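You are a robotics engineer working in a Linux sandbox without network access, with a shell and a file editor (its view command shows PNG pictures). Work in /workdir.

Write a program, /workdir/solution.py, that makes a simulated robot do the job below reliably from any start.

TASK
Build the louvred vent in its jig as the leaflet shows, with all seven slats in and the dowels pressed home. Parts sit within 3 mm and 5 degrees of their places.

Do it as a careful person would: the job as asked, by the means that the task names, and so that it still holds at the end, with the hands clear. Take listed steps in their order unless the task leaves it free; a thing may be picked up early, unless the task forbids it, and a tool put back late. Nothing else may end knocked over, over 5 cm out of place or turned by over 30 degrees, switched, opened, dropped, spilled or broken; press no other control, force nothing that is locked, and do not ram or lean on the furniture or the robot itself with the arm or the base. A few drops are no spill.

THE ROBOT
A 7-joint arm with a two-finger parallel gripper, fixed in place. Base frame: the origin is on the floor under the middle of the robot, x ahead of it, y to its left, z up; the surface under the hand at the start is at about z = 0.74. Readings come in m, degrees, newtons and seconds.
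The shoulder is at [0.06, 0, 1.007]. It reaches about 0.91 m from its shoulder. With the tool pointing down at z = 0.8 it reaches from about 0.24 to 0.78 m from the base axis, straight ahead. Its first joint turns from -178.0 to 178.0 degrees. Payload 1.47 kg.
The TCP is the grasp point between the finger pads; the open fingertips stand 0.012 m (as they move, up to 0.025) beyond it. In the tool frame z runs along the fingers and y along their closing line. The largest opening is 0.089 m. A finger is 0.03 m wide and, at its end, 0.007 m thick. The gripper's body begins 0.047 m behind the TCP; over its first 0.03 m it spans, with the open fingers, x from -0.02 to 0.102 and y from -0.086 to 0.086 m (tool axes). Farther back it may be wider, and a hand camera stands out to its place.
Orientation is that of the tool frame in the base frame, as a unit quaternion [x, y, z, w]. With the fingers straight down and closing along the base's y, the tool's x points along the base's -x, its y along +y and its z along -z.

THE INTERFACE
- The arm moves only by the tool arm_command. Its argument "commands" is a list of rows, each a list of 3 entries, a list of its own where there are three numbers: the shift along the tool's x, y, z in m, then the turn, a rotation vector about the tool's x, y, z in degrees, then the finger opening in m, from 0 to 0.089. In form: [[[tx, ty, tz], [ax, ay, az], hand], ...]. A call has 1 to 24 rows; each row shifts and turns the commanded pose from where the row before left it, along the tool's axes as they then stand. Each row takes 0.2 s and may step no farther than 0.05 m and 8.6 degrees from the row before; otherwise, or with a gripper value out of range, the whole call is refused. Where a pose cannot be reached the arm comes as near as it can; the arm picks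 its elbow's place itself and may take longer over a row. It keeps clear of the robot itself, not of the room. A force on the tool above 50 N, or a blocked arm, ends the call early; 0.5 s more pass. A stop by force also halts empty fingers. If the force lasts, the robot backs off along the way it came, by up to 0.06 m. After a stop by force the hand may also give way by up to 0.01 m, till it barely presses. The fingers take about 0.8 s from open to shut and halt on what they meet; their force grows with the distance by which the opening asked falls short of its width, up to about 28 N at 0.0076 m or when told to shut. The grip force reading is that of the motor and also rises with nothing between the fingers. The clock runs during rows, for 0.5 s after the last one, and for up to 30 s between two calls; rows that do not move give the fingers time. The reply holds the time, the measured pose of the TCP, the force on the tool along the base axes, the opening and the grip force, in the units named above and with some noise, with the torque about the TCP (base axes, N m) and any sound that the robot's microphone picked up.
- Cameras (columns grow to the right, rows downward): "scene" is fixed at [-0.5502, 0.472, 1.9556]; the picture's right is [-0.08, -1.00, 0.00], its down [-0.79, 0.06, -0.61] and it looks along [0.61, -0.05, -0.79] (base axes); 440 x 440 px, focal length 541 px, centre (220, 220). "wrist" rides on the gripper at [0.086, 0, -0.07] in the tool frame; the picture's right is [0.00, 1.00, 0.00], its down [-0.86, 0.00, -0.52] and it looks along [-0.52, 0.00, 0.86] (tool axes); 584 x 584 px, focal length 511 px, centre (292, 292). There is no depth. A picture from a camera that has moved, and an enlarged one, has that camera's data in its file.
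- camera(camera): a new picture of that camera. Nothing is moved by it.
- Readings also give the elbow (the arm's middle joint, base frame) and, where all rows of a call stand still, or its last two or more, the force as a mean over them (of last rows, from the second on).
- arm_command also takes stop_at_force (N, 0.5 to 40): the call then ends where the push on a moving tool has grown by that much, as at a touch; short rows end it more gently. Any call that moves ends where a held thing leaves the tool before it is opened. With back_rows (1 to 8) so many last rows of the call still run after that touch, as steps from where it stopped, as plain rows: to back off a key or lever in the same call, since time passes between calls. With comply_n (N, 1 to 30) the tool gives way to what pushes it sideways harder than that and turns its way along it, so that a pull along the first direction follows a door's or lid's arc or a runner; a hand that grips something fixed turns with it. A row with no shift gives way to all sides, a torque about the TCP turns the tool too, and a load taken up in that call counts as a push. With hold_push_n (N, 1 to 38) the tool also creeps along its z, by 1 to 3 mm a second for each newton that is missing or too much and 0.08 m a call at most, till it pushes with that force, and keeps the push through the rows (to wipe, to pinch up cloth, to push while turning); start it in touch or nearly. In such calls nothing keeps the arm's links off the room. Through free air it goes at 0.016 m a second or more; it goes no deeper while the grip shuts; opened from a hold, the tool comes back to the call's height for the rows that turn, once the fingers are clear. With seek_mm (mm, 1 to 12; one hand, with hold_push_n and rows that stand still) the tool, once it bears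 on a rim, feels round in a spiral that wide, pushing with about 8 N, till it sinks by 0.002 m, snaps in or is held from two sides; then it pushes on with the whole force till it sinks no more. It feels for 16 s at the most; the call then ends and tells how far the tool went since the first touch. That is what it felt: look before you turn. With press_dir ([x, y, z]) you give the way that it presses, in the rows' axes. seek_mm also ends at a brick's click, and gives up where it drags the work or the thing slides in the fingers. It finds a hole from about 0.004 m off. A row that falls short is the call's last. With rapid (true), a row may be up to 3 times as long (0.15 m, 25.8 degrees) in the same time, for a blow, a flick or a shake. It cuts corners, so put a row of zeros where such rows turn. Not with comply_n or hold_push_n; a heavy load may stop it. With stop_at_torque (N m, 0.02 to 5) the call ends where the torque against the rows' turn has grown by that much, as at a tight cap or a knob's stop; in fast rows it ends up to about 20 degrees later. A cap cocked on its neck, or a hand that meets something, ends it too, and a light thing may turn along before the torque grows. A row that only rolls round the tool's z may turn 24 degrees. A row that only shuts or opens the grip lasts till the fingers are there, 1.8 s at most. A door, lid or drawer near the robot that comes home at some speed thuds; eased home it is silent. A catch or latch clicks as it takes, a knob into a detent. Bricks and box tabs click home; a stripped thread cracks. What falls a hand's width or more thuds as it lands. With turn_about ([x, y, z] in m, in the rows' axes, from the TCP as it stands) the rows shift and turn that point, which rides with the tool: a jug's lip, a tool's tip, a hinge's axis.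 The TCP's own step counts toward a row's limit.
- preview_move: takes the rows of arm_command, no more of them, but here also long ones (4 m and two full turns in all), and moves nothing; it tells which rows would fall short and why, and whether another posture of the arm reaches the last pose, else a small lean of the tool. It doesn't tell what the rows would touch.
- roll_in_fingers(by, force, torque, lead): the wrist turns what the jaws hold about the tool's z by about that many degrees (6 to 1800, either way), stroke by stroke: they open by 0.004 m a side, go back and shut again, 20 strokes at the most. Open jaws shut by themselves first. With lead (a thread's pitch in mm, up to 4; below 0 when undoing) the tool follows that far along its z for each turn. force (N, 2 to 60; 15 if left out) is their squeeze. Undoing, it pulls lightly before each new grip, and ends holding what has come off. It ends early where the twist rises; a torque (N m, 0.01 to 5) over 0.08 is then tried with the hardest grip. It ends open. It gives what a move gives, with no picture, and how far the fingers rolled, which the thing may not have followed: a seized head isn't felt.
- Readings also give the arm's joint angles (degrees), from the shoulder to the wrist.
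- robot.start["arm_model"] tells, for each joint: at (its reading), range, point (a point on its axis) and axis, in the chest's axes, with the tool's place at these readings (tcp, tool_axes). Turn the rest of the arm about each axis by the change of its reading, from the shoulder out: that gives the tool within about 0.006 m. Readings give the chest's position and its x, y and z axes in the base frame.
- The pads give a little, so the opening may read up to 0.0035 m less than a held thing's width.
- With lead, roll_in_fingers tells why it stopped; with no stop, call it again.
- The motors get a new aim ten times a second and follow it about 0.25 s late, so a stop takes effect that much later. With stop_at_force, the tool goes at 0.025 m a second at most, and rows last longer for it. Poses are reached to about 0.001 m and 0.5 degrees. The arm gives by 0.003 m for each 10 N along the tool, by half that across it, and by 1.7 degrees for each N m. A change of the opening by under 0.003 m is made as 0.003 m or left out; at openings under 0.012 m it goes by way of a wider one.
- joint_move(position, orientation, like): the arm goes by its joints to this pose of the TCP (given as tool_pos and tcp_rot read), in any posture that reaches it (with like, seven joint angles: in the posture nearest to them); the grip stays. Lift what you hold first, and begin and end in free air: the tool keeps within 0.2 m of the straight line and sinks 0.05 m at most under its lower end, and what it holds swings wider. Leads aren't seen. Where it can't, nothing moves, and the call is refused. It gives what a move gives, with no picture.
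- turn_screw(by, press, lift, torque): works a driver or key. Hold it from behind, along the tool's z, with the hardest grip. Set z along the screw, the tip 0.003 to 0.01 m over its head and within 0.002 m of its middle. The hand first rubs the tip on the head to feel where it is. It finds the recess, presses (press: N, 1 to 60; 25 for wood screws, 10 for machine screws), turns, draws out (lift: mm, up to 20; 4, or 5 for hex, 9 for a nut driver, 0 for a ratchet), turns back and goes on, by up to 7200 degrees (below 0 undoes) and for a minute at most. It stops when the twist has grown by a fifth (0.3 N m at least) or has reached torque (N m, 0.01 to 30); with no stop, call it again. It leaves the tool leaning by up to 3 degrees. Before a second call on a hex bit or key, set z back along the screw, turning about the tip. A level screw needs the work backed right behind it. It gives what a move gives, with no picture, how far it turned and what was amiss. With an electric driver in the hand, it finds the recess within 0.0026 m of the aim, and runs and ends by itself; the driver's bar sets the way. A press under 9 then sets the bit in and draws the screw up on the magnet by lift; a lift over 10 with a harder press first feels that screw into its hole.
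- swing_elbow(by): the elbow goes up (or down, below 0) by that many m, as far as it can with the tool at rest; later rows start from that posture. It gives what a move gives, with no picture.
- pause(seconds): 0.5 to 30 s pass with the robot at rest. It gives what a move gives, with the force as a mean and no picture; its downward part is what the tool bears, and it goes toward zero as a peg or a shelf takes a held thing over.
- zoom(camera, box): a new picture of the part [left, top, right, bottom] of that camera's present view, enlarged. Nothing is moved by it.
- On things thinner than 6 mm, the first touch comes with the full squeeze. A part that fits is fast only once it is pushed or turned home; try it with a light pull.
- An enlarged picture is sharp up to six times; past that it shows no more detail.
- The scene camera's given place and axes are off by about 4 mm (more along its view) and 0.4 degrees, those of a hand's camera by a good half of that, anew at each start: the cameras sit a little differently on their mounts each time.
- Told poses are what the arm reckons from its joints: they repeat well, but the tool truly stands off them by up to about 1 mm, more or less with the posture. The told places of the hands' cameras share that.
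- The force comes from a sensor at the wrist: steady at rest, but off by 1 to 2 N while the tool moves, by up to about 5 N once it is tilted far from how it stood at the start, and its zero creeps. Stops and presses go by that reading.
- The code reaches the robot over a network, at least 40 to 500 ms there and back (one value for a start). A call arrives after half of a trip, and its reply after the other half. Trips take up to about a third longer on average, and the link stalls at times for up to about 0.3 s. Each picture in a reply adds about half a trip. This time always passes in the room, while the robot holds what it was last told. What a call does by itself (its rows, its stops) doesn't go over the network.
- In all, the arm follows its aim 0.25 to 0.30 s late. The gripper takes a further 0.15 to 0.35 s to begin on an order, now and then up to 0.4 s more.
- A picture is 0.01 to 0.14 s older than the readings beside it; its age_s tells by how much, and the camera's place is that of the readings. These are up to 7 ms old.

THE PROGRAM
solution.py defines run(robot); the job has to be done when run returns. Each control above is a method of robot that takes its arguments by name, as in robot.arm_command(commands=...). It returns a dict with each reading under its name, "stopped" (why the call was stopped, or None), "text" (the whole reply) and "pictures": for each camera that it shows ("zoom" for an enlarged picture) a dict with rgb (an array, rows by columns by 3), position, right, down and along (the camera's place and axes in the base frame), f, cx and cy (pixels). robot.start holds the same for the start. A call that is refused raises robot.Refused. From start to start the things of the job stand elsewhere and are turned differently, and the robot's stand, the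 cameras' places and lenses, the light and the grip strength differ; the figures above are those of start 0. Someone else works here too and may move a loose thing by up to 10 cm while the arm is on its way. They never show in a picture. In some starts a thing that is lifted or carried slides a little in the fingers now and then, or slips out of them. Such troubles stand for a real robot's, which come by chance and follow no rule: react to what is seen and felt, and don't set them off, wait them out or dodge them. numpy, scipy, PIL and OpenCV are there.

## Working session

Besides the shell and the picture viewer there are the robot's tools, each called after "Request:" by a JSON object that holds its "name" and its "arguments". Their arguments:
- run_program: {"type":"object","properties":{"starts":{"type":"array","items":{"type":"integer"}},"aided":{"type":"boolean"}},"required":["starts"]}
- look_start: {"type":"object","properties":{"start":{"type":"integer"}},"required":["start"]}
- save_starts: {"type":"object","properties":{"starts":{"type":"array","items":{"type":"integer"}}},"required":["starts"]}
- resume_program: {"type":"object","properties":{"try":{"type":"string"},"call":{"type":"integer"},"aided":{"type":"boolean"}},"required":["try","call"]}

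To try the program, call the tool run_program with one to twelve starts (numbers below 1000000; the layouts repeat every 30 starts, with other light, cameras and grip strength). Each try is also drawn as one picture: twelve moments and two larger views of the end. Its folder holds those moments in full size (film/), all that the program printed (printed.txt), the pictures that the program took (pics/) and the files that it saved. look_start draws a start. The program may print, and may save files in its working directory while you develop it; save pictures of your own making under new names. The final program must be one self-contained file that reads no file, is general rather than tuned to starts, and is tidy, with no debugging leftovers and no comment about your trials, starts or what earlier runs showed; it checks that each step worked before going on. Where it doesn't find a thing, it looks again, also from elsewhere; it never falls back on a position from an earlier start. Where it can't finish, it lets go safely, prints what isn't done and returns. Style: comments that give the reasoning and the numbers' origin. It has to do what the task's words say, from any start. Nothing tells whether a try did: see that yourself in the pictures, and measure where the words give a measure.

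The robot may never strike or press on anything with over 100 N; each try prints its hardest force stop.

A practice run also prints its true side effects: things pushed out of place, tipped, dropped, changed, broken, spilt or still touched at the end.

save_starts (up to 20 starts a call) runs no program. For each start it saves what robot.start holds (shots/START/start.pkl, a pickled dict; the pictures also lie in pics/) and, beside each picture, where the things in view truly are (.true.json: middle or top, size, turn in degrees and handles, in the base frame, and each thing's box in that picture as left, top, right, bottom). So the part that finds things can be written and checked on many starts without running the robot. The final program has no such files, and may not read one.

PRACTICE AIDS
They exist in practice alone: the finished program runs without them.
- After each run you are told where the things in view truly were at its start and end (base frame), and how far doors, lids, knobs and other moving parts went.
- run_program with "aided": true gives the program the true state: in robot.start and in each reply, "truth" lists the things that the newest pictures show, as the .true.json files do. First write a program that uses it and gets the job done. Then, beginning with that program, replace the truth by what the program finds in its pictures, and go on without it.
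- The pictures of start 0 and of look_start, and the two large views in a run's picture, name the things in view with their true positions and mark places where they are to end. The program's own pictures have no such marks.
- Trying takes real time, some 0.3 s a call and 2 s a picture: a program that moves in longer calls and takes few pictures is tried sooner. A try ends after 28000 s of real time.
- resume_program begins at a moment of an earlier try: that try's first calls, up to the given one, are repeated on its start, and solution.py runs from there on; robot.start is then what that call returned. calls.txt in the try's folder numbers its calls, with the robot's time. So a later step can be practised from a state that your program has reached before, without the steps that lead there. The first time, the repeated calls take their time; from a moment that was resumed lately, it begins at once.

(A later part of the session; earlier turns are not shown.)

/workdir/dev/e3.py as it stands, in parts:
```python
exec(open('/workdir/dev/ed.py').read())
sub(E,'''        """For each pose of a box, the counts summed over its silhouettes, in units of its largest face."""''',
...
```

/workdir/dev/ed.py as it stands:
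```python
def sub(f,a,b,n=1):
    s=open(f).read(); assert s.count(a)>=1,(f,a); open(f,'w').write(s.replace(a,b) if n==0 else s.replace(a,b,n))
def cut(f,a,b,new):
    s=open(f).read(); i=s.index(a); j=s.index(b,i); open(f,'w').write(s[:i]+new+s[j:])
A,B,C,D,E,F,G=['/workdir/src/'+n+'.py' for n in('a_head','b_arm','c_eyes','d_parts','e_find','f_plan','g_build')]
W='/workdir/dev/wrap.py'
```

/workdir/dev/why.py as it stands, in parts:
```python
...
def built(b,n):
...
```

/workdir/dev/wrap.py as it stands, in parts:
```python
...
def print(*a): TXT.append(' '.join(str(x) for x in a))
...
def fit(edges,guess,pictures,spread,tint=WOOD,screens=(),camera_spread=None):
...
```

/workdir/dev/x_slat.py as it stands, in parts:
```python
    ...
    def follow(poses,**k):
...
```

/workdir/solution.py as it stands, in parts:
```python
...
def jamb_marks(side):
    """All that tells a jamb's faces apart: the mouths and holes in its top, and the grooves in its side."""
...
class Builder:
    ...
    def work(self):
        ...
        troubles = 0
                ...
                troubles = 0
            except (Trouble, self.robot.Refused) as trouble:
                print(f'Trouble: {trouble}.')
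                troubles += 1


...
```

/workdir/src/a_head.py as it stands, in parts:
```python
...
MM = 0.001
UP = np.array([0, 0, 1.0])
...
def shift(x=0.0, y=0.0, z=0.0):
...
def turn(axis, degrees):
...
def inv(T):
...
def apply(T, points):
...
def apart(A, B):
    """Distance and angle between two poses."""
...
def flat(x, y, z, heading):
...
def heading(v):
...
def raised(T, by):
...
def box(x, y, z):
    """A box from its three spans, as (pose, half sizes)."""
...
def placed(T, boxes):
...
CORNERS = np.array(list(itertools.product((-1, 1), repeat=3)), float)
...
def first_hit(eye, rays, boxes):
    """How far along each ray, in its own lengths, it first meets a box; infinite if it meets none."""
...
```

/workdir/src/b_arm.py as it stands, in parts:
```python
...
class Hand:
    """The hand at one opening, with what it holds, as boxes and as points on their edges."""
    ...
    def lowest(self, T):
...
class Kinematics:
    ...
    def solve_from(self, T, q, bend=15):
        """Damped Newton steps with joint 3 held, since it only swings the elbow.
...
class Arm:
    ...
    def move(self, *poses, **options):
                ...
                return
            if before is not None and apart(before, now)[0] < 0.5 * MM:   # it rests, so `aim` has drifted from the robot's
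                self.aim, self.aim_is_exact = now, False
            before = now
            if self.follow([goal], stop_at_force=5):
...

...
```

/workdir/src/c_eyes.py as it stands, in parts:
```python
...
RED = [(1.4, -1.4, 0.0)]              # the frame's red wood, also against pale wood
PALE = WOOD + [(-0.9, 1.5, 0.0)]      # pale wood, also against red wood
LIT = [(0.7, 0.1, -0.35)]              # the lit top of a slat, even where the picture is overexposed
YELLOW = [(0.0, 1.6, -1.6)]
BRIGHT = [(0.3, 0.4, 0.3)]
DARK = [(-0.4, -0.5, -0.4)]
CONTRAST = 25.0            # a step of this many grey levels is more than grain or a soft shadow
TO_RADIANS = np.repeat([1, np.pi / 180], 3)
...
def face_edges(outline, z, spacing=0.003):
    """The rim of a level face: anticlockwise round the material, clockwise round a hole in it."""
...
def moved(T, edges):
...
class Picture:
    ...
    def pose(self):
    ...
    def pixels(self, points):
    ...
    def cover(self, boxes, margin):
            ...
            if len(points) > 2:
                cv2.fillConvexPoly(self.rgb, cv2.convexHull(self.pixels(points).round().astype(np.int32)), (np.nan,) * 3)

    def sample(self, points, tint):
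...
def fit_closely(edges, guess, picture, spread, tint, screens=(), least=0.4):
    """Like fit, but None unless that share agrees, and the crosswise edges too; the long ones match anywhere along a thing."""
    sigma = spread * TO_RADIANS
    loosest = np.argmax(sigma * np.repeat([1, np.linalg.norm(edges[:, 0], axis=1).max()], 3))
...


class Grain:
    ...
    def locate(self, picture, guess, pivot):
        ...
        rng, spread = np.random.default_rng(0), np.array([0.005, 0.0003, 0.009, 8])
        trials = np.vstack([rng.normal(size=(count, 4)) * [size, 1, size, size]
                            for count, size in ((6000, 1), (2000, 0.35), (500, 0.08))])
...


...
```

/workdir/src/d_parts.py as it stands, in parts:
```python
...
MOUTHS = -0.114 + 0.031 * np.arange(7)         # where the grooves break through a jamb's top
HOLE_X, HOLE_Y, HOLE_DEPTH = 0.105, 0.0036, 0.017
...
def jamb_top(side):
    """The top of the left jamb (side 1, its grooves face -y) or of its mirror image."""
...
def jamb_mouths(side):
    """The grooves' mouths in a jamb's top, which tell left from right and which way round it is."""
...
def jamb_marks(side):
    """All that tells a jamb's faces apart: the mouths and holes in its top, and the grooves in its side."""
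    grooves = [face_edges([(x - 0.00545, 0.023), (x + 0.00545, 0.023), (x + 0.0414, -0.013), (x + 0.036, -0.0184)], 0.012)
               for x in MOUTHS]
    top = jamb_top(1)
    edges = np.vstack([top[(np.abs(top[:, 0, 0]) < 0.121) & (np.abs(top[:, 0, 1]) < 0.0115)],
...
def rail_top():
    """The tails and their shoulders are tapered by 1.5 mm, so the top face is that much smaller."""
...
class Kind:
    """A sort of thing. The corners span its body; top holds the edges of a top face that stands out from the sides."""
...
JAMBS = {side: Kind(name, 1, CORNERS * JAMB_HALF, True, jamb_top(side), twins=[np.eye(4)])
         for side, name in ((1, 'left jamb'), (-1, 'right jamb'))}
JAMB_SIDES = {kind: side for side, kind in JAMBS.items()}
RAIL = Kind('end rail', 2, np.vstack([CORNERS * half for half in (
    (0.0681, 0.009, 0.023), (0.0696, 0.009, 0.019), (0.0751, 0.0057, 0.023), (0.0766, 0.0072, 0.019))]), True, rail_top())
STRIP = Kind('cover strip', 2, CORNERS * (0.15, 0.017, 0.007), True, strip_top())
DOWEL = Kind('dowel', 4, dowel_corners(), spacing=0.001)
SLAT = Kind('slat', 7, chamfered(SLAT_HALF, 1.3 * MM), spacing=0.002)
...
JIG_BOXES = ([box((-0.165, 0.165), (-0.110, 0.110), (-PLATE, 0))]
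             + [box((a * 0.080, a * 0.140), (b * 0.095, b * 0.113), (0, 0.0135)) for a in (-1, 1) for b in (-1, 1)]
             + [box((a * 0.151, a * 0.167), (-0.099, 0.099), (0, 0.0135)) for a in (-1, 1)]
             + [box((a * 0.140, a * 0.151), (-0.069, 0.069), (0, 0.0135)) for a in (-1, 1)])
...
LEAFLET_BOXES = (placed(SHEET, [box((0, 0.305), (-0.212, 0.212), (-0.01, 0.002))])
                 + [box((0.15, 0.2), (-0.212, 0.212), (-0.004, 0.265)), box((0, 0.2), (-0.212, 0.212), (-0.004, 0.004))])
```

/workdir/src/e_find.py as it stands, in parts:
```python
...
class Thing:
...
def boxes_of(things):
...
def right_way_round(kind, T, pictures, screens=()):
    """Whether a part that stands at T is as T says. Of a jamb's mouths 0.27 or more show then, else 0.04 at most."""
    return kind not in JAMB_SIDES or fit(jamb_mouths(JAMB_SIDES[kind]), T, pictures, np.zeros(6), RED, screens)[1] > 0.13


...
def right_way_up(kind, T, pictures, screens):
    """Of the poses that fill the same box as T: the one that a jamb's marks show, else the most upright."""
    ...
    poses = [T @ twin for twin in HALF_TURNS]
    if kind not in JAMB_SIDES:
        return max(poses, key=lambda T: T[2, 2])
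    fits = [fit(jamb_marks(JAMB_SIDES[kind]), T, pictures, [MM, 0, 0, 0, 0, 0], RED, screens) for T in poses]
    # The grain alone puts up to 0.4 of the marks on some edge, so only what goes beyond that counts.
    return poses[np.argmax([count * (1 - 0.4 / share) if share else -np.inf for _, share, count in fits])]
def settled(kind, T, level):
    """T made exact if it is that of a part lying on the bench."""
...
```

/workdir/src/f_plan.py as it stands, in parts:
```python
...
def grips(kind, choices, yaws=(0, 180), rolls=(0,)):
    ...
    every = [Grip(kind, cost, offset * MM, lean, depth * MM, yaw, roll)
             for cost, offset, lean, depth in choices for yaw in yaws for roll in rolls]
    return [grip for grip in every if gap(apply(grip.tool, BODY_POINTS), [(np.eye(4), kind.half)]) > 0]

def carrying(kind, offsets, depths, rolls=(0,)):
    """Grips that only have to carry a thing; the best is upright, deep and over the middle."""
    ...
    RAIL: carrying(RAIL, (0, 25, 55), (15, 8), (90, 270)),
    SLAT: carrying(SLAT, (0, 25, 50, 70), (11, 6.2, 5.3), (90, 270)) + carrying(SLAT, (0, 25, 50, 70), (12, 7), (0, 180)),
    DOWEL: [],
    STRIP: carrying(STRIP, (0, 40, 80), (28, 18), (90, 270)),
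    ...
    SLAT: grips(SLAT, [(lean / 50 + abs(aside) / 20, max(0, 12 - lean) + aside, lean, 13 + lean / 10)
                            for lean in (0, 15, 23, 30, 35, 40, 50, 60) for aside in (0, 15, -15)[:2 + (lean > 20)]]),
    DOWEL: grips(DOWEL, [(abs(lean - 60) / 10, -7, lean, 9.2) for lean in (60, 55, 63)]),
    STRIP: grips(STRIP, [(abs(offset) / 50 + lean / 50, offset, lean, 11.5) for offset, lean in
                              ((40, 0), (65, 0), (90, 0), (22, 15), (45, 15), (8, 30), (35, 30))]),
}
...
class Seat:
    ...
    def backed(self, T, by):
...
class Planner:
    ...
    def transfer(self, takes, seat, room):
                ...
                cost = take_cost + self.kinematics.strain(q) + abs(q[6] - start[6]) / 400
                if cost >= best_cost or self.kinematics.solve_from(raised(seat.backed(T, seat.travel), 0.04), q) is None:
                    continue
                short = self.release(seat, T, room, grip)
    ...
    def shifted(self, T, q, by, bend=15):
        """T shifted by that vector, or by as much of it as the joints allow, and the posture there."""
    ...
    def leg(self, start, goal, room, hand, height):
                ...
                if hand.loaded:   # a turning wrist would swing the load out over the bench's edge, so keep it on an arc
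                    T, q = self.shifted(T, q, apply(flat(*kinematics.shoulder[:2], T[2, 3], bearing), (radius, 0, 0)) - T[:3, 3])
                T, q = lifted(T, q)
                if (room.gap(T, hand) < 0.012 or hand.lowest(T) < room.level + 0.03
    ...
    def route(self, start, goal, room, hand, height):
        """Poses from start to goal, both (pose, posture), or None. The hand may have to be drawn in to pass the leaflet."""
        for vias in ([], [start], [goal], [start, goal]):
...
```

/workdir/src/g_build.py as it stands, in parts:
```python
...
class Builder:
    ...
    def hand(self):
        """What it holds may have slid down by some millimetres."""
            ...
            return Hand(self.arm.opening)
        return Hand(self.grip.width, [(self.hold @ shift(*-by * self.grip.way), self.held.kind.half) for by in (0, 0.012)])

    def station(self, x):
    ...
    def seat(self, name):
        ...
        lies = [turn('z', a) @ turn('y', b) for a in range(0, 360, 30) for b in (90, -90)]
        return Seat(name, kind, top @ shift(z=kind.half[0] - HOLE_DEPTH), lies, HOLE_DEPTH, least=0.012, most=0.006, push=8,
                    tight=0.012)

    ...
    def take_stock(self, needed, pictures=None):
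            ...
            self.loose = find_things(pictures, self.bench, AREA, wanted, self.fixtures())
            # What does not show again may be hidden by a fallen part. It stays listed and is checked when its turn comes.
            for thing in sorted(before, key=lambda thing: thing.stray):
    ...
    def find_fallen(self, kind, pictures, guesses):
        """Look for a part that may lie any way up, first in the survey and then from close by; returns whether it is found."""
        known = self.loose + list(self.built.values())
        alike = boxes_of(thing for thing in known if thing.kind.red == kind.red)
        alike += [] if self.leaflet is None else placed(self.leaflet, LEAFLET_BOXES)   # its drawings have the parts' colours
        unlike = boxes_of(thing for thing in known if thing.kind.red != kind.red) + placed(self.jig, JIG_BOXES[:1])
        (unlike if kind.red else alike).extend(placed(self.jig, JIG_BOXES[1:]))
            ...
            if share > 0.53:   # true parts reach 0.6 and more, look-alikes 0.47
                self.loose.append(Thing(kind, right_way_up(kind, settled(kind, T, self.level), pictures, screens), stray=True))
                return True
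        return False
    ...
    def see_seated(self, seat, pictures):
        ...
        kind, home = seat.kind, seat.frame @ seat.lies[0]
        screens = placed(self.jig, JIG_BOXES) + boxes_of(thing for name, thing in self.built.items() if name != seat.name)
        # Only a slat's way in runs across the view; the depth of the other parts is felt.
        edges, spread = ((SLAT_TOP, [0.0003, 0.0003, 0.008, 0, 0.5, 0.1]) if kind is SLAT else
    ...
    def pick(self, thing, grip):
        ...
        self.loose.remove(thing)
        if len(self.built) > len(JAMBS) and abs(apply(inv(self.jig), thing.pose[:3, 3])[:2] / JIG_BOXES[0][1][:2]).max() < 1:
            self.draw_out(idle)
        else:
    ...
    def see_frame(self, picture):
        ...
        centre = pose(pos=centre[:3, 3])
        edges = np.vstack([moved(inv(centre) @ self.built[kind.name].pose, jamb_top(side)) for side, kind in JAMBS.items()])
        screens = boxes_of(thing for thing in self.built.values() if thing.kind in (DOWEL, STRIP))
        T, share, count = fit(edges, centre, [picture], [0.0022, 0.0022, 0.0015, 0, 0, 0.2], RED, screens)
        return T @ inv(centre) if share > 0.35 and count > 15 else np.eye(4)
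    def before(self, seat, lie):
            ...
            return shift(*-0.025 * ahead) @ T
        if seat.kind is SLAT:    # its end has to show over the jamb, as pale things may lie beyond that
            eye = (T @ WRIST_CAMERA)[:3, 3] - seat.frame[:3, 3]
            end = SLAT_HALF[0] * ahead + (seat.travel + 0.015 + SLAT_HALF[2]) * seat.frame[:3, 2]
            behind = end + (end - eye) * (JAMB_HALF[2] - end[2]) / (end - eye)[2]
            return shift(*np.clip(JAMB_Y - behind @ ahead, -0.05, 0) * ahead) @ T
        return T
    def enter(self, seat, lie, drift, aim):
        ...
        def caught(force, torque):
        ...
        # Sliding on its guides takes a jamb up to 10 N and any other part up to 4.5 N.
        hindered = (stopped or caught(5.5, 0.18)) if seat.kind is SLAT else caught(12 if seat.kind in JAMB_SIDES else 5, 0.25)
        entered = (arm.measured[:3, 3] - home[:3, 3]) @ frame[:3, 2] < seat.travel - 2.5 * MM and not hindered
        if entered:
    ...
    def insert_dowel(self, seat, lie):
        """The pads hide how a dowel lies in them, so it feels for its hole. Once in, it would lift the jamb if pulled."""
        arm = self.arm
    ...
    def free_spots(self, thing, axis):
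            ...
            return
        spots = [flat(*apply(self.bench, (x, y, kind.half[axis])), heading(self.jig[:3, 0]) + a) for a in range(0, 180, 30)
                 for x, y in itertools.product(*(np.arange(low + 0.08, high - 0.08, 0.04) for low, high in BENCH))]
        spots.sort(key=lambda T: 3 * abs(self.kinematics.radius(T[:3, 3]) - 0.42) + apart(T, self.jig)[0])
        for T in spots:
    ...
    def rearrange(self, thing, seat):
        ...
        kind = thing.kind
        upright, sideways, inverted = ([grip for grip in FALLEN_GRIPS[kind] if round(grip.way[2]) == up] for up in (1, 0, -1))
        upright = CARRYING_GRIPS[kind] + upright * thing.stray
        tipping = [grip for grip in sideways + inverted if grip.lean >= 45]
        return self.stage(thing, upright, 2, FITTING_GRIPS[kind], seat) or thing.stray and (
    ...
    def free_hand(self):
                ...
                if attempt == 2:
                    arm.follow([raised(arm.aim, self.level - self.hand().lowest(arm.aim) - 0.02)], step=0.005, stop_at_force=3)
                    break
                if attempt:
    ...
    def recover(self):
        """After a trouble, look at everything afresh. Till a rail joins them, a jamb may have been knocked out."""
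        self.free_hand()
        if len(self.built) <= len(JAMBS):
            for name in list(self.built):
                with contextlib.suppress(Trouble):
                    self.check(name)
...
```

```bash
cd /workdir && cat > /tmp/e4.py <<'E'
exec(open('/workdir/dev/ed.py').read())
sub(C,'DARK = [(-0.4, -0.5, -0.4)]\n','')
sub(C,'LIT = [(0.7, 0.1, -0.35)]              #','LIT = [(0.7, 0.1, -0.35)]             #')
sub(B,'''            if before is not None and apart(before, now)[0] < 0.5 * MM:   # it rests, so `aim` has drifted from the robot's
                self.aim, self.aim_is_exact = now, False
''','''            if before is not None and apart(before, now)[0] < 0.5 * MM:
                self.aim, self.aim_is_exact = now, False   # it rests, so `aim` has drifted from the robot's own
''')
sub(C,'''                cv2.fillConvexPoly(self.rgb, cv2.convexHull(self.pixels(points).round().astype(np.int32)), (np.nan,) * 3)
''','''                outline = cv2.convexHull(self.pixels(points).round().astype(np.int32))
                cv2.fillConvexPoly(self.rgb, outline, (np.nan,) * 3)
''')
sub(C,'''    """Like fit, but None unless that share agrees, and the crosswise edges too; the long ones match anywhere along a thing."""
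''','''    """Like fit, but None unless that share of the edges agrees.

    The crosswise edges have to agree by themselves too, as the long ones match anywhere along a thing.
    """
''')
sub(D,'''    grooves = [face_edges([(x - 0.00545, 0.023), (x + 0.00545, 0.023), (x + 0.0414, -0.013), (x + 0.036, -0.0184)], 0.012)
               for x in MOUTHS]
''','''    groove = np.array([(-0.00545, 0.023), (0.00545, 0.023), (0.0414, -0.013), (0.036, -0.0184)])
    grooves = [face_edges(groove + (x, 0), 0.012) for x in MOUTHS]
''')
sub(D,'''RAIL = Kind('end rail', 2, np.vstack([CORNERS * half for half in (
    (0.0681, 0.009, 0.023), (0.0696, 0.009, 0.019), (0.0751, 0.0057, 0.023), (0.0766, 0.0072, 0.019))]), True, rail_top())
''','''RAIL_HALVES = [(0.0681, 0.009, 0.023), (0.0696, 0.009, 0.019), (0.0751, 0.0057, 0.023), (0.0766, 0.0072, 0.019)]
RAIL = Kind('end rail', 2, np.vstack([CORNERS * half for half in RAIL_HALVES]), True, rail_top())
''')
sub(D,'''                 + [box((0.15, 0.2), (-0.212, 0.212), (-0.004, 0.265)), box((0, 0.2), (-0.212, 0.212), (-0.004, 0.004))])''',
'''                 + [box((0.15, 0.2), (-0.212, 0.212), (-0.004, 0.265)),
                    box((0, 0.2), (-0.212, 0.212), (-0.004, 0.004))])''')
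sub(E,'''    return kind not in JAMB_SIDES or fit(jamb_mouths(JAMB_SIDES[kind]), T, pictures, np.zeros(6), RED, screens)[1] > 0.13
''','''    if kind not in JAMB_SIDES:
        return True
    return fit(jamb_mouths(JAMB_SIDES[kind]), T, pictures, np.zeros(6), RED, screens)[1] > 0.13
''')
sub(F,'''    SLAT: carrying(SLAT, (0, 25, 50, 70), (11, 6.2, 5.3), (90, 270)) + carrying(SLAT, (0, 25, 50, 70), (12, 7), (0, 180)),
''','''    SLAT: (carrying(SLAT, (0, 25, 50, 70), (11, 6.2, 5.3), (90, 270))
           + carrying(SLAT, (0, 25, 50, 70), (12, 7), (0, 180))),
''')
sub(F,'''                if cost >= best_cost or self.kinematics.solve_from(raised(seat.backed(T, seat.travel), 0.04), q) is None:
''','''                over = raised(seat.backed(T, seat.travel), 0.04)
                if cost >= best_cost or self.kinematics.solve_from(over, q) is None:
''')
sub(F,'''                    T, q = self.shifted(T, q, apply(flat(*kinematics.shoulder[:2], T[2, 3], bearing), (radius, 0, 0)) - T[:3, 3])
''','''                    on_arc = apply(flat(*kinematics.shoulder[:2], T[2, 3], bearing), (radius, 0, 0))
                    T, q = self.shifted(T, q, on_arc - T[:3, 3])
''')
sub(F,'''"""Poses from start to goal, both (pose, posture), or None. The hand may have to be drawn in to pass the leaflet."""''','''"""Poses from start to goal, both (pose, posture), or None. To pass the leaflet the hand may be drawn in."""''')
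sub(F,'''for cost, offset, lean
                            in ((0, 0, 15)''','''for cost, offset, lean
                       in ((0, 0, 15)''')
sub(F,'''                            for lean in (0, 15, 23,''','''                       for lean in (0, 15, 23,''')
sub(F,'''                              ((40, 0), (65, 0)''','''                         ((40, 0), (65, 0)''')
sub(G,'''        return Hand(self.grip.width, [(self.hold @ shift(*-by * self.grip.way), self.held.kind.half) for by in (0, 0.012)])
''','''        load = [(self.hold @ shift(*-by * self.grip.way), self.held.kind.half) for by in (0, 0.012)]
        return Hand(self.grip.width, load)
''')
sub(G,'''lies, HOLE_DEPTH, least=0.012, most=0.006, push=8,
                    tight=0.012)''','''lies, HOLE_DEPTH,
                    least=0.012, most=0.006, push=8, tight=0.012)''')
sub(G,'# What does not show again may be hidden by a fallen part. It stays listed and is checked when its turn comes.','# What does not show again may be hidden by a fallen part. It stays listed and is checked in its turn.')
sub(G,'"""Look for a part that may lie any way up, first in the survey and then from close by; returns whether it is found."""','"""Seek a part that may lie any way up, in the survey and then from close by; returns whether it is found."""')
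sub(G,'''        alike += [] if self.leaflet is None else placed(self.leaflet, LEAFLET_BOXES)   # its drawings have the parts' colours
''','''        if self.leaflet is not None:   # its drawings have the parts' colours
            alike += placed(self.leaflet, LEAFLET_BOXES)
''')
sub(G,'''                self.loose.append(Thing(kind, right_way_up(kind, settled(kind, T, self.level), pictures, screens), stray=True))
''','''                T = right_way_up(kind, settled(kind, T, self.level), pictures, screens)
                self.loose.append(Thing(kind, T, stray=True))
''')
sub(G,'''        screens = placed(self.jig, JIG_BOXES) + boxes_of(thing for name, thing in self.built.items() if name != seat.name)
''','''        screens = boxes_of(thing for name, thing in self.built.items() if name != seat.name)
        screens += placed(self.jig, JIG_BOXES)
''')
sub(G,'''        if len(self.built) > len(JAMBS) and abs(apply(inv(self.jig), thing.pose[:3, 3])[:2] / JIG_BOXES[0][1][:2]).max() < 1:
''','''        over_plate = first_hit(raised(thing.pose, 0.1)[:3, 3], -UP[None], placed(self.jig, JIG_BOXES[:1]))[0] < np.inf
        if over_plate and len(self.built) > len(JAMBS):
''')
sub(G,'''        edges = np.vstack([moved(inv(centre) @ self.built[kind.name].pose, jamb_top(side)) for side, kind in JAMBS.items()])
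''','''        edges = np.vstack([moved(inv(centre) @ self.built[kind.name].pose, jamb_top(side))
                           for side, kind in JAMBS.items()])
''')
sub(G,'''        hindered = (stopped or caught(5.5, 0.18)) if seat.kind is SLAT else caught(12 if seat.kind in JAMB_SIDES else 5, 0.25)
''','''        if seat.kind is SLAT:
            hindered = stopped or caught(5.5, 0.18)
        else:
            hindered = caught(12 if seat.kind in JAMB_SIDES else 5, 0.25)
''')
sub(G,'"""The pads hide how a dowel lies in them, so it feels for its hole. Once in, it would lift the jamb if pulled."""','"""The pads hide how a dowel lies in them, so it feels for its hole. Once in, a pull would lift the jamb."""')
sub(G,'''        spots = [flat(*apply(self.bench, (x, y, kind.half[axis])), heading(self.jig[:3, 0]) + a) for a in range(0, 180, 30)
''','''        spots = [flat(*apply(self.bench, (x, y, kind.half[axis])), heading(self.jig[:3, 0]) + a)
                 for a in range(0, 180, 30)
''')
sub(G,'''if round(grip.way[2]) == up] for up in (1, 0, -1))
''','''if round(grip.way[2]) == up]
                                       for up in (1, 0, -1))
''')
sub(G,'''                    arm.follow([raised(arm.aim, self.level - self.hand().lowest(arm.aim) - 0.02)], step=0.005, stop_at_force=3)
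''','''                    height = self.hand().lowest(arm.aim) - self.level
                    arm.follow([raised(arm.aim, -height - 0.02)], step=0.005, stop_at_force=3)
''')
sub(G,'''        """After a trouble, look at everything afresh. Till a rail joins them, a jamb may have been knocked out."""
''','''        """After a trouble, look at everything afresh.

        Till a rail joins them, a jamb may have been knocked out; after that, only the whole frame.
        """
''')
sub(C,'''        trials = np.vstack([rng.normal''','''        trials = np.vstack([rng.normal''')
s=open(C).read().replace('trials','tries_').replace('tries_','guesses'); open(C,'w').write(s)
E
python /tmp/e4.py; grep -n "guesses" src/c_eyes.py | cut -c1-140;  awk 'length>120 {print FILENAME":"FNR": "$0}' src/*.py; grep -n DARK dev/wrap.py dev/ov.py dev/lib.py
```

```text
177:            guesses = draws * scatter
178:            at = np.clip(np.rint(guesses @ slope[some].T / step).astype(int) + 21, 0, 42)
179:            change = guesses[np.argmax(reward[some, at].mean(1) - 0.002 * ((x + guesses) ** 2).sum(1))]
241:        guesses = np.vstack([rng.normal(size=(count, 4)) * [size, 1, size, size]
252:            along, across, up, swivel = np.float32(guesses * spread).T[..., None]
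259:            guesses = np.repeat(guesses[order[:50]], 20, 0)
260:            # Half of the new guesses step along differences of good ones, which follows a narrow ridge.
261:            guesses[1::2] += rng.normal(size=(500, 4)) * scatter * np.array([1, 4, 1, 1])
262:            guesses[2::2] += (rng.permutation(guesses) - rng.permutation(guesses))[2::2] * 0.7
263:        along, across, up, swivel = guesses[0] * spread
```

```bash
cd /workdir && cat > /tmp/e5.py <<'E'
exec(open('/workdir/dev/ed.py').read())
sub(G,'''            except (Trouble, self.robot.Refused) as trouble:
''','''            except (Trouble, self.robot.Refused, ValueError) as trouble:   # the last from a fit with nothing to go by
''')
E
python /tmp/e5.py; python dev/mk.py final; OMP_NUM_THREADS=1 python -c "
import time; t=time.time()
import solution as s, numpy as np
print(round(time.time()-t,1), s.RAIL.half, s.jamb_marks(1).shape, [round(k.weight,2) for k in s.PARTS])
J=s.flat(.4,.3,.752,45)
for p in ((.4,.3,.79),(.4,.1,.745),(.45,.35,.755)): print(s.first_hit(s.raised(s.shift(*p),0.1)[:3,3],-s.UP[None],s.placed(J,s.JIG_BOXES[:1]))[0])
"; rm -rf src_bak45; cp -r src src_bak45; cp solution.py solution_45.py
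```

```text
1.0 [0.0766 0.009  0.023 ] (199, 5, 3) [np.float64(1.32), np.float64(1.32), np.float64(0.57), np.float64(0.51), np.float64(0.21), np.float64(0.01)]
0.138
inf
0.10299999999999998
```

Request:
{"name": "run_program", "arguments": {"starts": [157,158,159,160,161,162,163,164]}}

```text
start 157: the program ran to its end; ended at 1369 s after 652 calls; force stops 1, the hardest at 50 N; side effects: none; picture: runs/045_start157/film.png
truly, at the start (base frame, m): jamb middle [0.424, 0.172, 0.763], turned 179.0 degrees; end rail middle [0.3, -0.299, 0.763], turned -178.0 degrees; cover strip middle [0.402, 0.378, 0.747], turned 169.0 degrees; jamb middle [0.461, 0.271, 0.763], turned -4.0 degrees; end rail middle [0.365, -0.239, 0.763], turned 1.0 degrees; cover strip middle [0.549, 0.486, 0.747], turned -173.0 degrees; slat middle [0.598, -0.271, 0.773], turned -106.0 degrees; slat middle [0.567, -0.264, 0.773], turned -106.0 degrees; slat middle [0.539, -0.252, 0.773], turned -106.0 degrees; slat middle [0.508, -0.245, 0.773], turned -106.0 degrees; slat middle [0.478, -0.238, 0.773], turned -106.0 degrees; slat middle [0.449, -0.226, 0.773], turned -106.0 degrees; slat middle [0.419, -0.219, 0.773], turned -106.0 degrees; dowel middle [0.327, -0.132, 0.745], turned -27.0 degrees; dowel middle [0.345, -0.413, 0.745], turned 148.0 degrees; dowel middle [0.652, -0.43, 0.745], turned 54.0 degrees
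truly, at the end (base frame, m): jamb middle [0.45, 0.092, 0.775], turned 180.0 degrees; end rail middle [0.319, 0.01, 0.775], turned 180.0 degrees; cover strip middle [0.451, 0.096, 0.805], turned 180.0 degrees; jamb middle [0.45, -0.073, 0.775], turned 180.0 degrees; end rail middle [0.581, 0.01, 0.775], turned 0.0 degrees; cover strip middle [0.451, -0.077, 0.805], turned 0.0 degrees; slat middle [0.543, 0.01, 0.777], turned 90.0 degrees; slat middle [0.512, 0.01, 0.777], turned 90.0 degrees; slat middle [0.481, 0.009, 0.777], turned 90.0 degrees; slat middle [0.45, 0.01, 0.777], turned 90.0 degrees; slat middle [0.419, 0.009, 0.777], turned 90.0 degrees; slat middle [0.388, 0.009, 0.777], turned 90.0 degrees; slat middle [0.357, 0.009, 0.777], turned 90.0 degrees; dowel middle [0.345, 0.096, 0.797], turned 1.0 degrees; dowel middle [0.555, 0.096, 0.797], turned 176.0 degrees; dowel middle [0.346, -0.076, 0.797], turned 178.0 degrees
Trouble: the right jamb is not where it was.
Trouble: a pose was not reached.
The vent is built.

start 158: the program ran to its end; ended at 1315 s after 576 calls; force stops 0; side effects: none; picture: runs/045_start158/film.png
truly, at the start (base frame, m): jamb middle [0.228, 0.526, 0.763], turned -133.0 degrees; end rail middle [0.616, 0.026, 0.763], turned 42.0 degrees; cover strip middle [0.133, 0.586, 0.747], turned 47.0 degrees; jamb middle [0.195, 0.563, 0.763], turned -135.0 degrees; end rail middle [0.491, 0.204, 0.763], turned 32.0 degrees; cover strip middle [0.105, 0.737, 0.747], turned -131.0 degrees; slat middle [0.718, 0.343, 0.773], turned -46.0 degrees; slat middle [0.697, 0.32, 0.773], turned -46.0 degrees; slat middle [0.672, 0.302, 0.773], turned -46.0 degrees; slat middle [0.651, 0.279, 0.773], turned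 -46.0 degrees; slat middle [0.63, 0.256, 0.773], turned -46.0 degrees; slat middle [0.605, 0.237, 0.773], turned -46.0 degrees; slat middle [0.584, 0.215, 0.773], turned -46.0 degrees; dowel middle [0.382, 0.168, 0.745], turned 6.0 degrees; dowel middle [0.475, 0.105, 0.745], turned 167.0 degrees; dowel middle [0.574, 0.379, 0.745], turned -3.0 degrees
truly, at the end (base frame, m): jamb middle [0.324, 0.454, 0.775], turned -135.0 degrees; end rail middle [0.475, 0.488, 0.775], turned 45.0 degrees; cover strip middle [0.321, 0.457, 0.805], turned 45.0 degrees; jamb middle [0.44, 0.338, 0.775], turned -135.0 degrees; end rail middle [0.289, 0.303, 0.775], turned 45.0 degrees; cover strip middle [0.443, 0.335, 0.805], turned -135.0 degrees; slat middle [0.447, 0.462, 0.777], turned 135.0 degrees; slat middle [0.426, 0.439, 0.777], turned -45.0 degrees; slat middle [0.404, 0.418, 0.777], turned -45.0 degrees; slat middle [0.382, 0.396, 0.777], turned 135.0 degrees; slat middle [0.36, 0.374, 0.777], turned 135.0 degrees; slat middle [0.338, 0.352, 0.777], turned 135.0 degrees; slat middle [0.316, 0.33, 0.777], turned 135.0 degrees; dowel middle [0.247, 0.382, 0.797], turned 39.0 degrees; dowel middle [0.395, 0.531, 0.797], turned -133.0 degrees; dowel middle [0.368, 0.261, 0.797], turned -126.0 degrees
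The vent is built.

start 159: the program ran to its end; ended at 1142 s after 597 calls; force stops 0; side effects: none; picture: runs/045_start159/film.png
truly, at the start (base frame, m): jamb middle [0.182, 0.61, 0.763], turned -137.0 degrees; end rail middle [0.559, 0.09, 0.763], turned 132.0 degrees; cover strip middle [0.041, 0.738, 0.747], turned 48.0 degrees; jamb middle [0.079, 0.678, 0.763], turned -141.0 degrees; end rail middle [0.33, 0.271, 0.763], turned 24.0 degrees; cover strip middle [-0.021, 0.77, 0.747], turned 43.0 degrees; slat middle [0.54, 0.424, 0.773], turned -54.0 degrees; slat middle [0.517, 0.404, 0.773], turned -54.0 degrees; slat middle [0.489, 0.389, 0.773], turned -54.0 degrees; slat middle [0.466, 0.369, 0.773], turned -54.0 degrees; slat middle [0.442, 0.349, 0.773], turned -54.0 degrees; slat middle [0.415, 0.334, 0.773], turned -54.0 degrees; slat middle [0.391, 0.314, 0.773], turned -54.0 degrees; dowel middle [0.235, 0.276, 0.745], turned -98.0 degrees; dowel middle [0.674, 0.445, 0.745], turned 135.0 degrees; dowel middle [0.585, 0.569, 0.745], turned -126.0 degrees
truly, at the end (base frame, m): jamb middle [0.217, 0.56, 0.775], turned -135.0 degrees; end rail middle [0.368, 0.595, 0.775], turned -135.0 degrees; cover strip middle [0.215, 0.563, 0.805], turned 45.0 degrees; jamb middle [0.334, 0.444, 0.775], turned -135.0 degrees; end rail middle [0.183, 0.409, 0.775], turned 45.0 degrees; cover strip middle [0.336, 0.441, 0.805], turned 45.0 degrees; slat middle [0.341, 0.568, 0.777], turned 135.0 degrees; slat middle [0.319, 0.546, 0.777], turned 135.0 degrees; slat middle [0.298, 0.524, 0.777], turned 135.0 degrees; slat middle [0.275, 0.502, 0.777], turned 135.0 degrees; slat middle [0.254, 0.48, 0.777], turned 135.0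 degrees; slat middle [0.232, 0.458, 0.777], turned 135.0 degrees; slat middle [0.21, 0.436, 0.777], turned 135.0 degrees; dowel middle [0.141, 0.489, 0.797], turned -139.0 degrees; dowel middle [0.262, 0.367, 0.797], turned 33.0 degrees; dowel middle [0.41, 0.516, 0.797], turned -137.0 degrees
The vent is built.

start 160: the program ran to its end; ended at 1560 s after 662 calls; force stops 0; side effects: none; picture: runs/045_start160/film.png
truly, at the start (base frame, m): jamb middle [0.509, 0.264, 0.763], turned 3.0 degrees; end rail middle [0.296, -0.223, 0.763], turned -4.0 degrees; cover strip middle [0.451, 0.388, 0.747], turned 3.0 degrees; jamb middle [0.486, 0.324, 0.763], turned -178.0 degrees; end rail middle [0.349, -0.335, 0.763], turned -7.0 degrees; cover strip middle [0.418, 0.538, 0.747], turned -38.0 degrees; slat middle [0.571, -0.189, 0.773], turned -103.0 degrees; slat middle [0.54, -0.185, 0.773], turned -103.0 degrees; slat middle [0.51, -0.174, 0.773], turned -103.0 degrees; slat middle [0.48, -0.169, 0.773], turned -103.0 degrees; slat middle [0.449, -0.164, 0.773], turned -103.0 degrees; slat middle [0.42, -0.154, 0.773], turned -103.0 degrees; slat middle [0.389, -0.149, 0.773], turned -103.0 degrees; dowel middle [0.268, -0.049, 0.745], turned 156.0 degrees; leaflet middle [0.776, -0.017, 0.873], turned -93.0 degrees; slat block middle [0.48, -0.169, 0.752], turned -103.0 degrees
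truly, at the end (base frame, m): jamb middle [0.45, 0.142, 0.775], turned 180.0 degrees; end rail middle [0.319, 0.06, 0.775], turned 0.0 degrees; cover strip middle [0.45, 0.145, 0.805], turned 0.0 degrees; jamb middle [0.45, -0.022, 0.775], turned -180.0 degrees; end rail middle [0.581, 0.06, 0.775], turned 0.0 degrees; cover strip middle [0.45, -0.025, 0.805], turned -180.0 degrees; slat middle [0.543, 0.059, 0.777], turned 90.0 degrees; slat middle [0.512, 0.059, 0.777], turned 90.0 degrees; slat middle [0.481, 0.059, 0.777], turned 90.0 degrees; slat middle [0.45, 0.06, 0.777], turned 90.0 degrees; slat middle [0.419, 0.06, 0.777], turned 90.0 degrees; slat middle [0.388, 0.06, 0.777], turned 90.0 degrees; slat middle [0.357, 0.06, 0.777], turned 90.0 degrees; dowel middle [0.345, -0.026, 0.797], turned -154.0 degrees; dowel middle [0.345, 0.146, 0.797], turned 176.0 degrees; dowel middle [0.555, 0.145, 0.797], turned 174.0 degrees
Trouble: the fingers did not close on the dowel.
The vent is built.

start 161: the program ran to its end; ended at 1188 s after 616 calls; force stops 0; side effects: none; picture: runs/045_start161/film.png
truly, at the start (base frame, m): jamb middle [0.481, 0.433, 0.763], turned 12.0 degrees; end rail middle [0.314, 0.176, 0.763], turned 173.0 degrees; cover strip middle [0.536, 0.619, 0.747], turned -1.0 degrees; jamb middle [0.491, 0.519, 0.763], turned -176.0 degrees; end rail middle [0.386, -0.098, 0.763], turned 178.0 degrees; cover strip middle [0.472, 0.689, 0.747], turned 179.0 degrees; slat middle [0.644, 0.021, 0.773], turned -101.0 degrees; slat middle [0.613, 0.025, 0.773], turned -101.0 degrees; slat middle [0.583, 0.035, 0.773], turned -101.0 degrees; slat middle [0.552, 0.039, 0.773], turned -101.0 degrees; slat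 middle [0.522, 0.043, 0.773], turned -101.0 degrees; slat middle [0.492, 0.053, 0.773], turned -101.0 degrees; slat middle [0.461, 0.057, 0.773], turned -101.0 degrees; dowel middle [0.656, -0.092, 0.745], turned 20.0 degrees; dowel middle [0.661, -0.171, 0.745], turned 13.0 degrees; dowel middle [0.739, -0.011, 0.745], turned -24.0 degrees
truly, at the end (base frame, m): jamb middle [0.5, 0.342, 0.775], turned 180.0 degrees; end rail middle [0.369, 0.26, 0.775], turned -180.0 degrees; cover strip middle [0.5, 0.346, 0.805], turned 0.0 degrees; jamb middle [0.5, 0.177, 0.775], turned 180.0 degrees; end rail middle [0.631, 0.26, 0.775], turned -180.0 degrees; cover strip middle [0.5, 0.174, 0.805], turned 180.0 degrees; slat middle [0.593, 0.26, 0.777], turned 90.0 degrees; slat middle [0.562, 0.26, 0.777], turned 90.0 degrees; slat middle [0.531, 0.259, 0.777], turned 90.0 degrees; slat middle [0.5, 0.26, 0.777], turned 90.0 degrees; slat middle [0.469, 0.259, 0.777], turned 90.0 degrees; slat middle [0.438, 0.26, 0.777], turned 90.0 degrees; slat middle [0.407, 0.26, 0.777], turned 90.0 degrees; dowel middle [0.395, 0.346, 0.797], turned 178.0 degrees; dowel middle [0.605, 0.345, 0.797], turned -6.0 degrees; dowel middle [0.395, 0.174, 0.797], turned 171.0 degrees
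Trouble: the right jamb is not where it was.
The vent is built.

start 162: the program ran to its end; ended at 1192 s after 555 calls; force stops 0; side effects: none; picture: runs/045_start162/film.png
truly, at the start (base frame, m): jamb middle [0.407, 0.156, 0.763], turned 177.0 degrees; end rail middle [0.305, -0.228, 0.763], turned 8.0 degrees; cover strip middle [0.564, 0.335, 0.747], turned 179.0 degrees; jamb middle [0.453, 0.256, 0.763], turned -178.0 degrees; end rail middle [0.354, -0.194, 0.763], turned -1.0 degrees; cover strip middle [0.576, 0.44, 0.747], turned -4.0 degrees; slat middle [0.603, -0.215, 0.773], turned -87.0 degrees; slat middle [0.572, -0.219, 0.773], turned -87.0 degrees; slat middle [0.541, -0.216, 0.773], turned -87.0 degrees; slat middle [0.51, -0.22, 0.773], turned -87.0 degrees; slat middle [0.48, -0.223, 0.773], turned -87.0 degrees; slat middle [0.448, -0.221, 0.773], turned -87.0 degrees; slat middle [0.418, -0.224, 0.773], turned -87.0 degrees; dowel middle [0.363, -0.416, 0.745], turned -141.0 degrees; dowel middle [0.26, -0.259, 0.745], turned 166.0 degrees; dowel middle [0.581, -0.421, 0.745], turned 13.0 degrees
truly, at the end (base frame, m): jamb middle [0.45, 0.092, 0.775], turned 180.0 degrees; end rail middle [0.319, 0.009, 0.775], turned 0.0 degrees; cover strip middle [0.451, 0.096, 0.805], turned 180.0 degrees; jamb middle [0.45, -0.073, 0.775], turned 180.0 degrees; end rail middle [0.581, 0.009, 0.775], turned 0.0 degrees; cover strip middle [0.45, -0.077, 0.805], turned 180.0 degrees; slat middle [0.543, 0.009, 0.777], turned 90.0 degrees; slat middle [0.512, 0.009, 0.777], turned 90.0 degrees; slat middle [0.481, 0.009, 0.777], turned 90.0 degrees; slat middle [0.45, 0.009, 0.777], turned 90.0 degrees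; slat middle [0.419, 0.009, 0.777], turned 90.0 degrees; slat middle [0.388, 0.009, 0.777], turned 90.0 degrees; slat middle [0.357, 0.009, 0.777], turned 90.0 degrees; dowel middle [0.555, -0.076, 0.797], turned -4.0 degrees; dowel middle [0.345, 0.096, 0.797], turned 174.0 degrees; dowel middle [0.345, -0.076, 0.797], turned -8.0 degrees
The vent is built.

start 163: the program ran to its end; ended at 1206 s after 620 calls; force stops 0; side effects: none; picture: runs/045_start163/film.png
truly, at the start (base frame, m): jamb middle [0.209, 0.519, 0.763], turned -138.0 degrees; end rail middle [0.409, 0.129, 0.763], turned 54.0 degrees; cover strip middle [0.117, 0.661, 0.747], turned 46.0 degrees; jamb middle [0.15, 0.613, 0.763], turned -132.0 degrees; end rail middle [0.381, 0.254, 0.763], turned 136.0 degrees; cover strip middle [0.145, 0.812, 0.747], turned 38.0 degrees; slat middle [0.628, 0.367, 0.773], turned -43.0 degrees; slat middle [0.608, 0.343, 0.773], turned -43.0 degrees; slat middle [0.584, 0.323, 0.773], turned -43.0 degrees; slat middle [0.565, 0.299, 0.773], turned -43.0 degrees; slat middle [0.545, 0.275, 0.773], turned -43.0 degrees; slat middle [0.521, 0.254, 0.773], turned -43.0 degrees; slat middle [0.502, 0.23, 0.773], turned -43.0 degrees; dowel middle [0.722, 0.258, 0.745], turned 143.0 degrees; dowel middle [0.548, 0.079, 0.745], turned -128.0 degrees; dowel middle [0.478, 0.179, 0.745], turned 115.0 degrees
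truly, at the end (base frame, m): jamb middle [0.288, 0.489, 0.775], turned -135.0 degrees; end rail middle [0.254, 0.338, 0.775], turned 45.0 degrees; cover strip middle [0.285, 0.492, 0.805], turned 45.0 degrees; jamb middle [0.405, 0.373, 0.775], turned -135.0 degrees; end rail middle [0.439, 0.524, 0.775], turned -135.0 degrees; cover strip middle [0.407, 0.371, 0.805], turned 45.0 degrees; slat middle [0.412, 0.497, 0.777], turned 135.0 degrees; slat middle [0.39, 0.475, 0.777], turned 135.0 degrees; slat middle [0.368, 0.453, 0.777], turned 135.0 degrees; slat middle [0.346, 0.431, 0.777], turned 135.0 degrees; slat middle [0.325, 0.409, 0.777], turned 135.0 degrees; slat middle [0.302, 0.387, 0.777], turned 135.0 degrees; slat middle [0.281, 0.365, 0.777], turned 135.0 degrees; dowel middle [0.481, 0.445, 0.797], turned -130.0 degrees; dowel middle [0.36, 0.566, 0.797], turned -143.0 degrees; dowel middle [0.211, 0.418, 0.797], turned 42.0 degrees
Trouble: the end rail is not where it was.
The vent is built.

start 164: the program ran to its end; ended at 1176 s after 616 calls; force stops 0; side effects: none; picture: runs/045_start164/film.png
truly, at the start (base frame, m): jamb middle [0.193, 0.584, 0.763], turned -154.0 degrees; end rail middle [0.28, 0.256, 0.763], turned 131.0 degrees; cover strip middle [0.048, 0.664, 0.747], turned -132.0 degrees; jamb middle [0.171, 0.702, 0.763], turned -135.0 degrees; end rail middle [0.459, 0.504, 0.763], turned 48.0 degrees; cover strip middle [-0.011, 0.761, 0.747], turned -135.0 degrees; slat middle [0.563, 0.346, 0.773], turned -46.0 degrees; slat middle [0.542, 0.323, 0.773], turned -46.0 degrees; slat middle [0.517, 0.304, 0.773], turned -46.0 degrees; slat middle [0.497, 0.281, 0.773], turned -46.0 degrees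; slat middle [0.476, 0.258, 0.773], turned -46.0 degrees; slat middle [0.451, 0.239, 0.773], turned -46.0 degrees; slat middle [0.43, 0.216, 0.773], turned -46.0 degrees; dowel middle [0.447, 0.393, 0.745], turned 146.0 degrees; dowel middle [0.388, 0.176, 0.745], turned -147.0 degrees; dowel middle [0.686, 0.321, 0.745], turned 159.0 degrees
truly, at the end (base frame, m): jamb middle [0.217, 0.489, 0.775], turned -135.0 degrees; end rail middle [0.183, 0.338, 0.775], turned -135.0 degrees; cover strip middle [0.215, 0.492, 0.805], turned -135.0 degrees; jamb middle [0.334, 0.373, 0.775], turned -135.0 degrees; end rail middle [0.368, 0.523, 0.775], turned 45.0 degrees; cover strip middle [0.337, 0.37, 0.805], turned 45.0 degrees; slat middle [0.341, 0.497, 0.777], turned 135.0 degrees; slat middle [0.319, 0.475, 0.777], turned 135.0 degrees; slat middle [0.298, 0.453, 0.777], turned 135.0 degrees; slat middle [0.276, 0.431, 0.777], turned 135.0 degrees; slat middle [0.254, 0.409, 0.777], turned 135.0 degrees; slat middle [0.232, 0.387, 0.777], turned 135.0 degrees; slat middle [0.21, 0.365, 0.777], turned 135.0 degrees; dowel middle [0.411, 0.445, 0.797], turned -137.0 degrees; dowel middle [0.289, 0.566, 0.797], turned -136.0 degrees; dowel middle [0.262, 0.296, 0.797], turned 47.0 degrees
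The vent is built.
```

```bash
cd /workdir && ls runs | tail -12 && cat runs/045_start157/printed.txt && wc -l runs/045_start157/calls.txt && ls runs/045_start157 runs/045_start157/pics | head -80 && cmp solution.py solution_45.py && echo same
```

```text
044_start153
044_start154
044_start155
044_start156
045_start157
045_start158
045_start159
045_start160
045_start161
045_start162
045_start163
045_start164
Trouble: the right jamb is not where it was.
Trouble: a pose was not reached.
The vent is built.
652 runs/045_start157/calls.txt
runs/045_start157:
calls.txt
film
film.png
pics
printed.txt
solution.py

runs/045_start157/pics:
000_scene.json
000_scene.png
000_wrist.json
000_wrist.png
004_wrist.json
004_wrist.png
006_wrist.json
006_wrist.png
009_wrist.json
009_wrist.png
011_wrist.json
011_wrist.png
014_wrist.json
014_wrist.png
016_wrist.json
016_wrist.png
020_wrist.json
020_wrist.png
022_wrist.json
022_wrist.png
033_wrist.json
033_wrist.png
037_wrist.json
037_wrist.png
041_wrist.json
041_wrist.png
045_wrist.json
045_wrist.png
053_wrist.json
053_wrist.png
058_wrist.json
058_wrist.png
065_wrist.json
065_wrist.png
071_wrist.json
071_wrist.png
076_wrist.json
076_wrist.png
080_wrist.json
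080_wrist.png
082_wrist.json
082_wrist.png
085_wrist.json
085_wrist.png
087_wrist.json
087_wrist.png
091_wrist.json
091_wrist.png
093_wrist.json
093_wrist.png
096_wrist.json
096_wrist.png
099_wrist.json
099_wrist.png
107_wrist.json
107_wrist.png
115_wrist.json
115_wrist.png
120_wrist.json
120_wrist.png
125_wrist.json
125_wrist.png
130_wrist.json
130_wrist.png
144_wrist.json
144_wrist.png
155_wrist.json
155_wrist.png
159_wrist.json
159_wrist.png
163_wrist.json
same
```

```bash
cd /workdir && head -80 runs/045_start157/calls.txt | cut -c1-260
```

```text
1 5.8 s arm_command
2 6.8 s joint_move
3 7.1 s camera
4 10.4 s arm_command
5 10.7 s camera
6 14.2 s arm_command
7 14.4 s camera
8 18.0 s arm_command
9 18.3 s camera
10 21.8 s arm_command
11 22.1 s camera
12 25.6 s arm_command
13 25.9 s camera
14 29.4 s arm_command
15 30.8 s joint_move
16 31.1 s camera
17 34.4 s arm_command
18 34.7 s camera
19 41.4 s arm_command
20 42.7 s joint_move
21 45.4 s arm_command
22 46.6 s arm_command
23 51.4 s arm_command
24 52.8 s joint_move
25 53.1 s camera
26 57.8 s arm_command
27 59.1 s joint_move
28 59.3 s camera
29 64.0 s arm_command
30 65.4 s joint_move
31 65.7 s camera
32 77.7 s arm_command
33 78.8 s joint_move
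34 79.1 s camera
35 81.6 s arm_command
36 85.2 s arm_command
37 87.2 s arm_command
38 88.9 s arm_command
39 91.7 s arm_command
40 92.0 s camera
41 95.1 s arm_command
42 99.8 s arm_command
43 101.6 s arm_command
44 101.9 s camera
45 105.5 s arm_command
46 107.0 s arm_command
47 112.3 s arm_command
48 113.3 s arm_command
49 113.5 s camera
50 118.0 s arm_command
51 119.0 s arm_command
52 120.0 s arm_command
53 121.0 s joint_move
54 121.2 s camera
55 122.7 s arm_command
56 125.2 s arm_command
57 129.4 s arm_command
58 129.7 s camera
59 134.5 s arm_command
60 136.0 s joint_move
61 136.3 s camera
62 140.0 s arm_command
63 140.3 s camera
64 143.8 s arm_command
65 144.1 s camera
66 147.6 s arm_command
67 147.9 s camera
68 151.5 s arm_command
69 152.8 s joint_move
70 153.0 s camera
71 156.6 s arm_command
72 157.0 s camera
73 160.6 s arm_command
74 160.8 s camera
75 164.2 s arm_command
76 165.4 s joint_move
77 165.6 s camera
78 178.3 s arm_command
79 183.9 s arm_command
80 186.1 s arm_command
```

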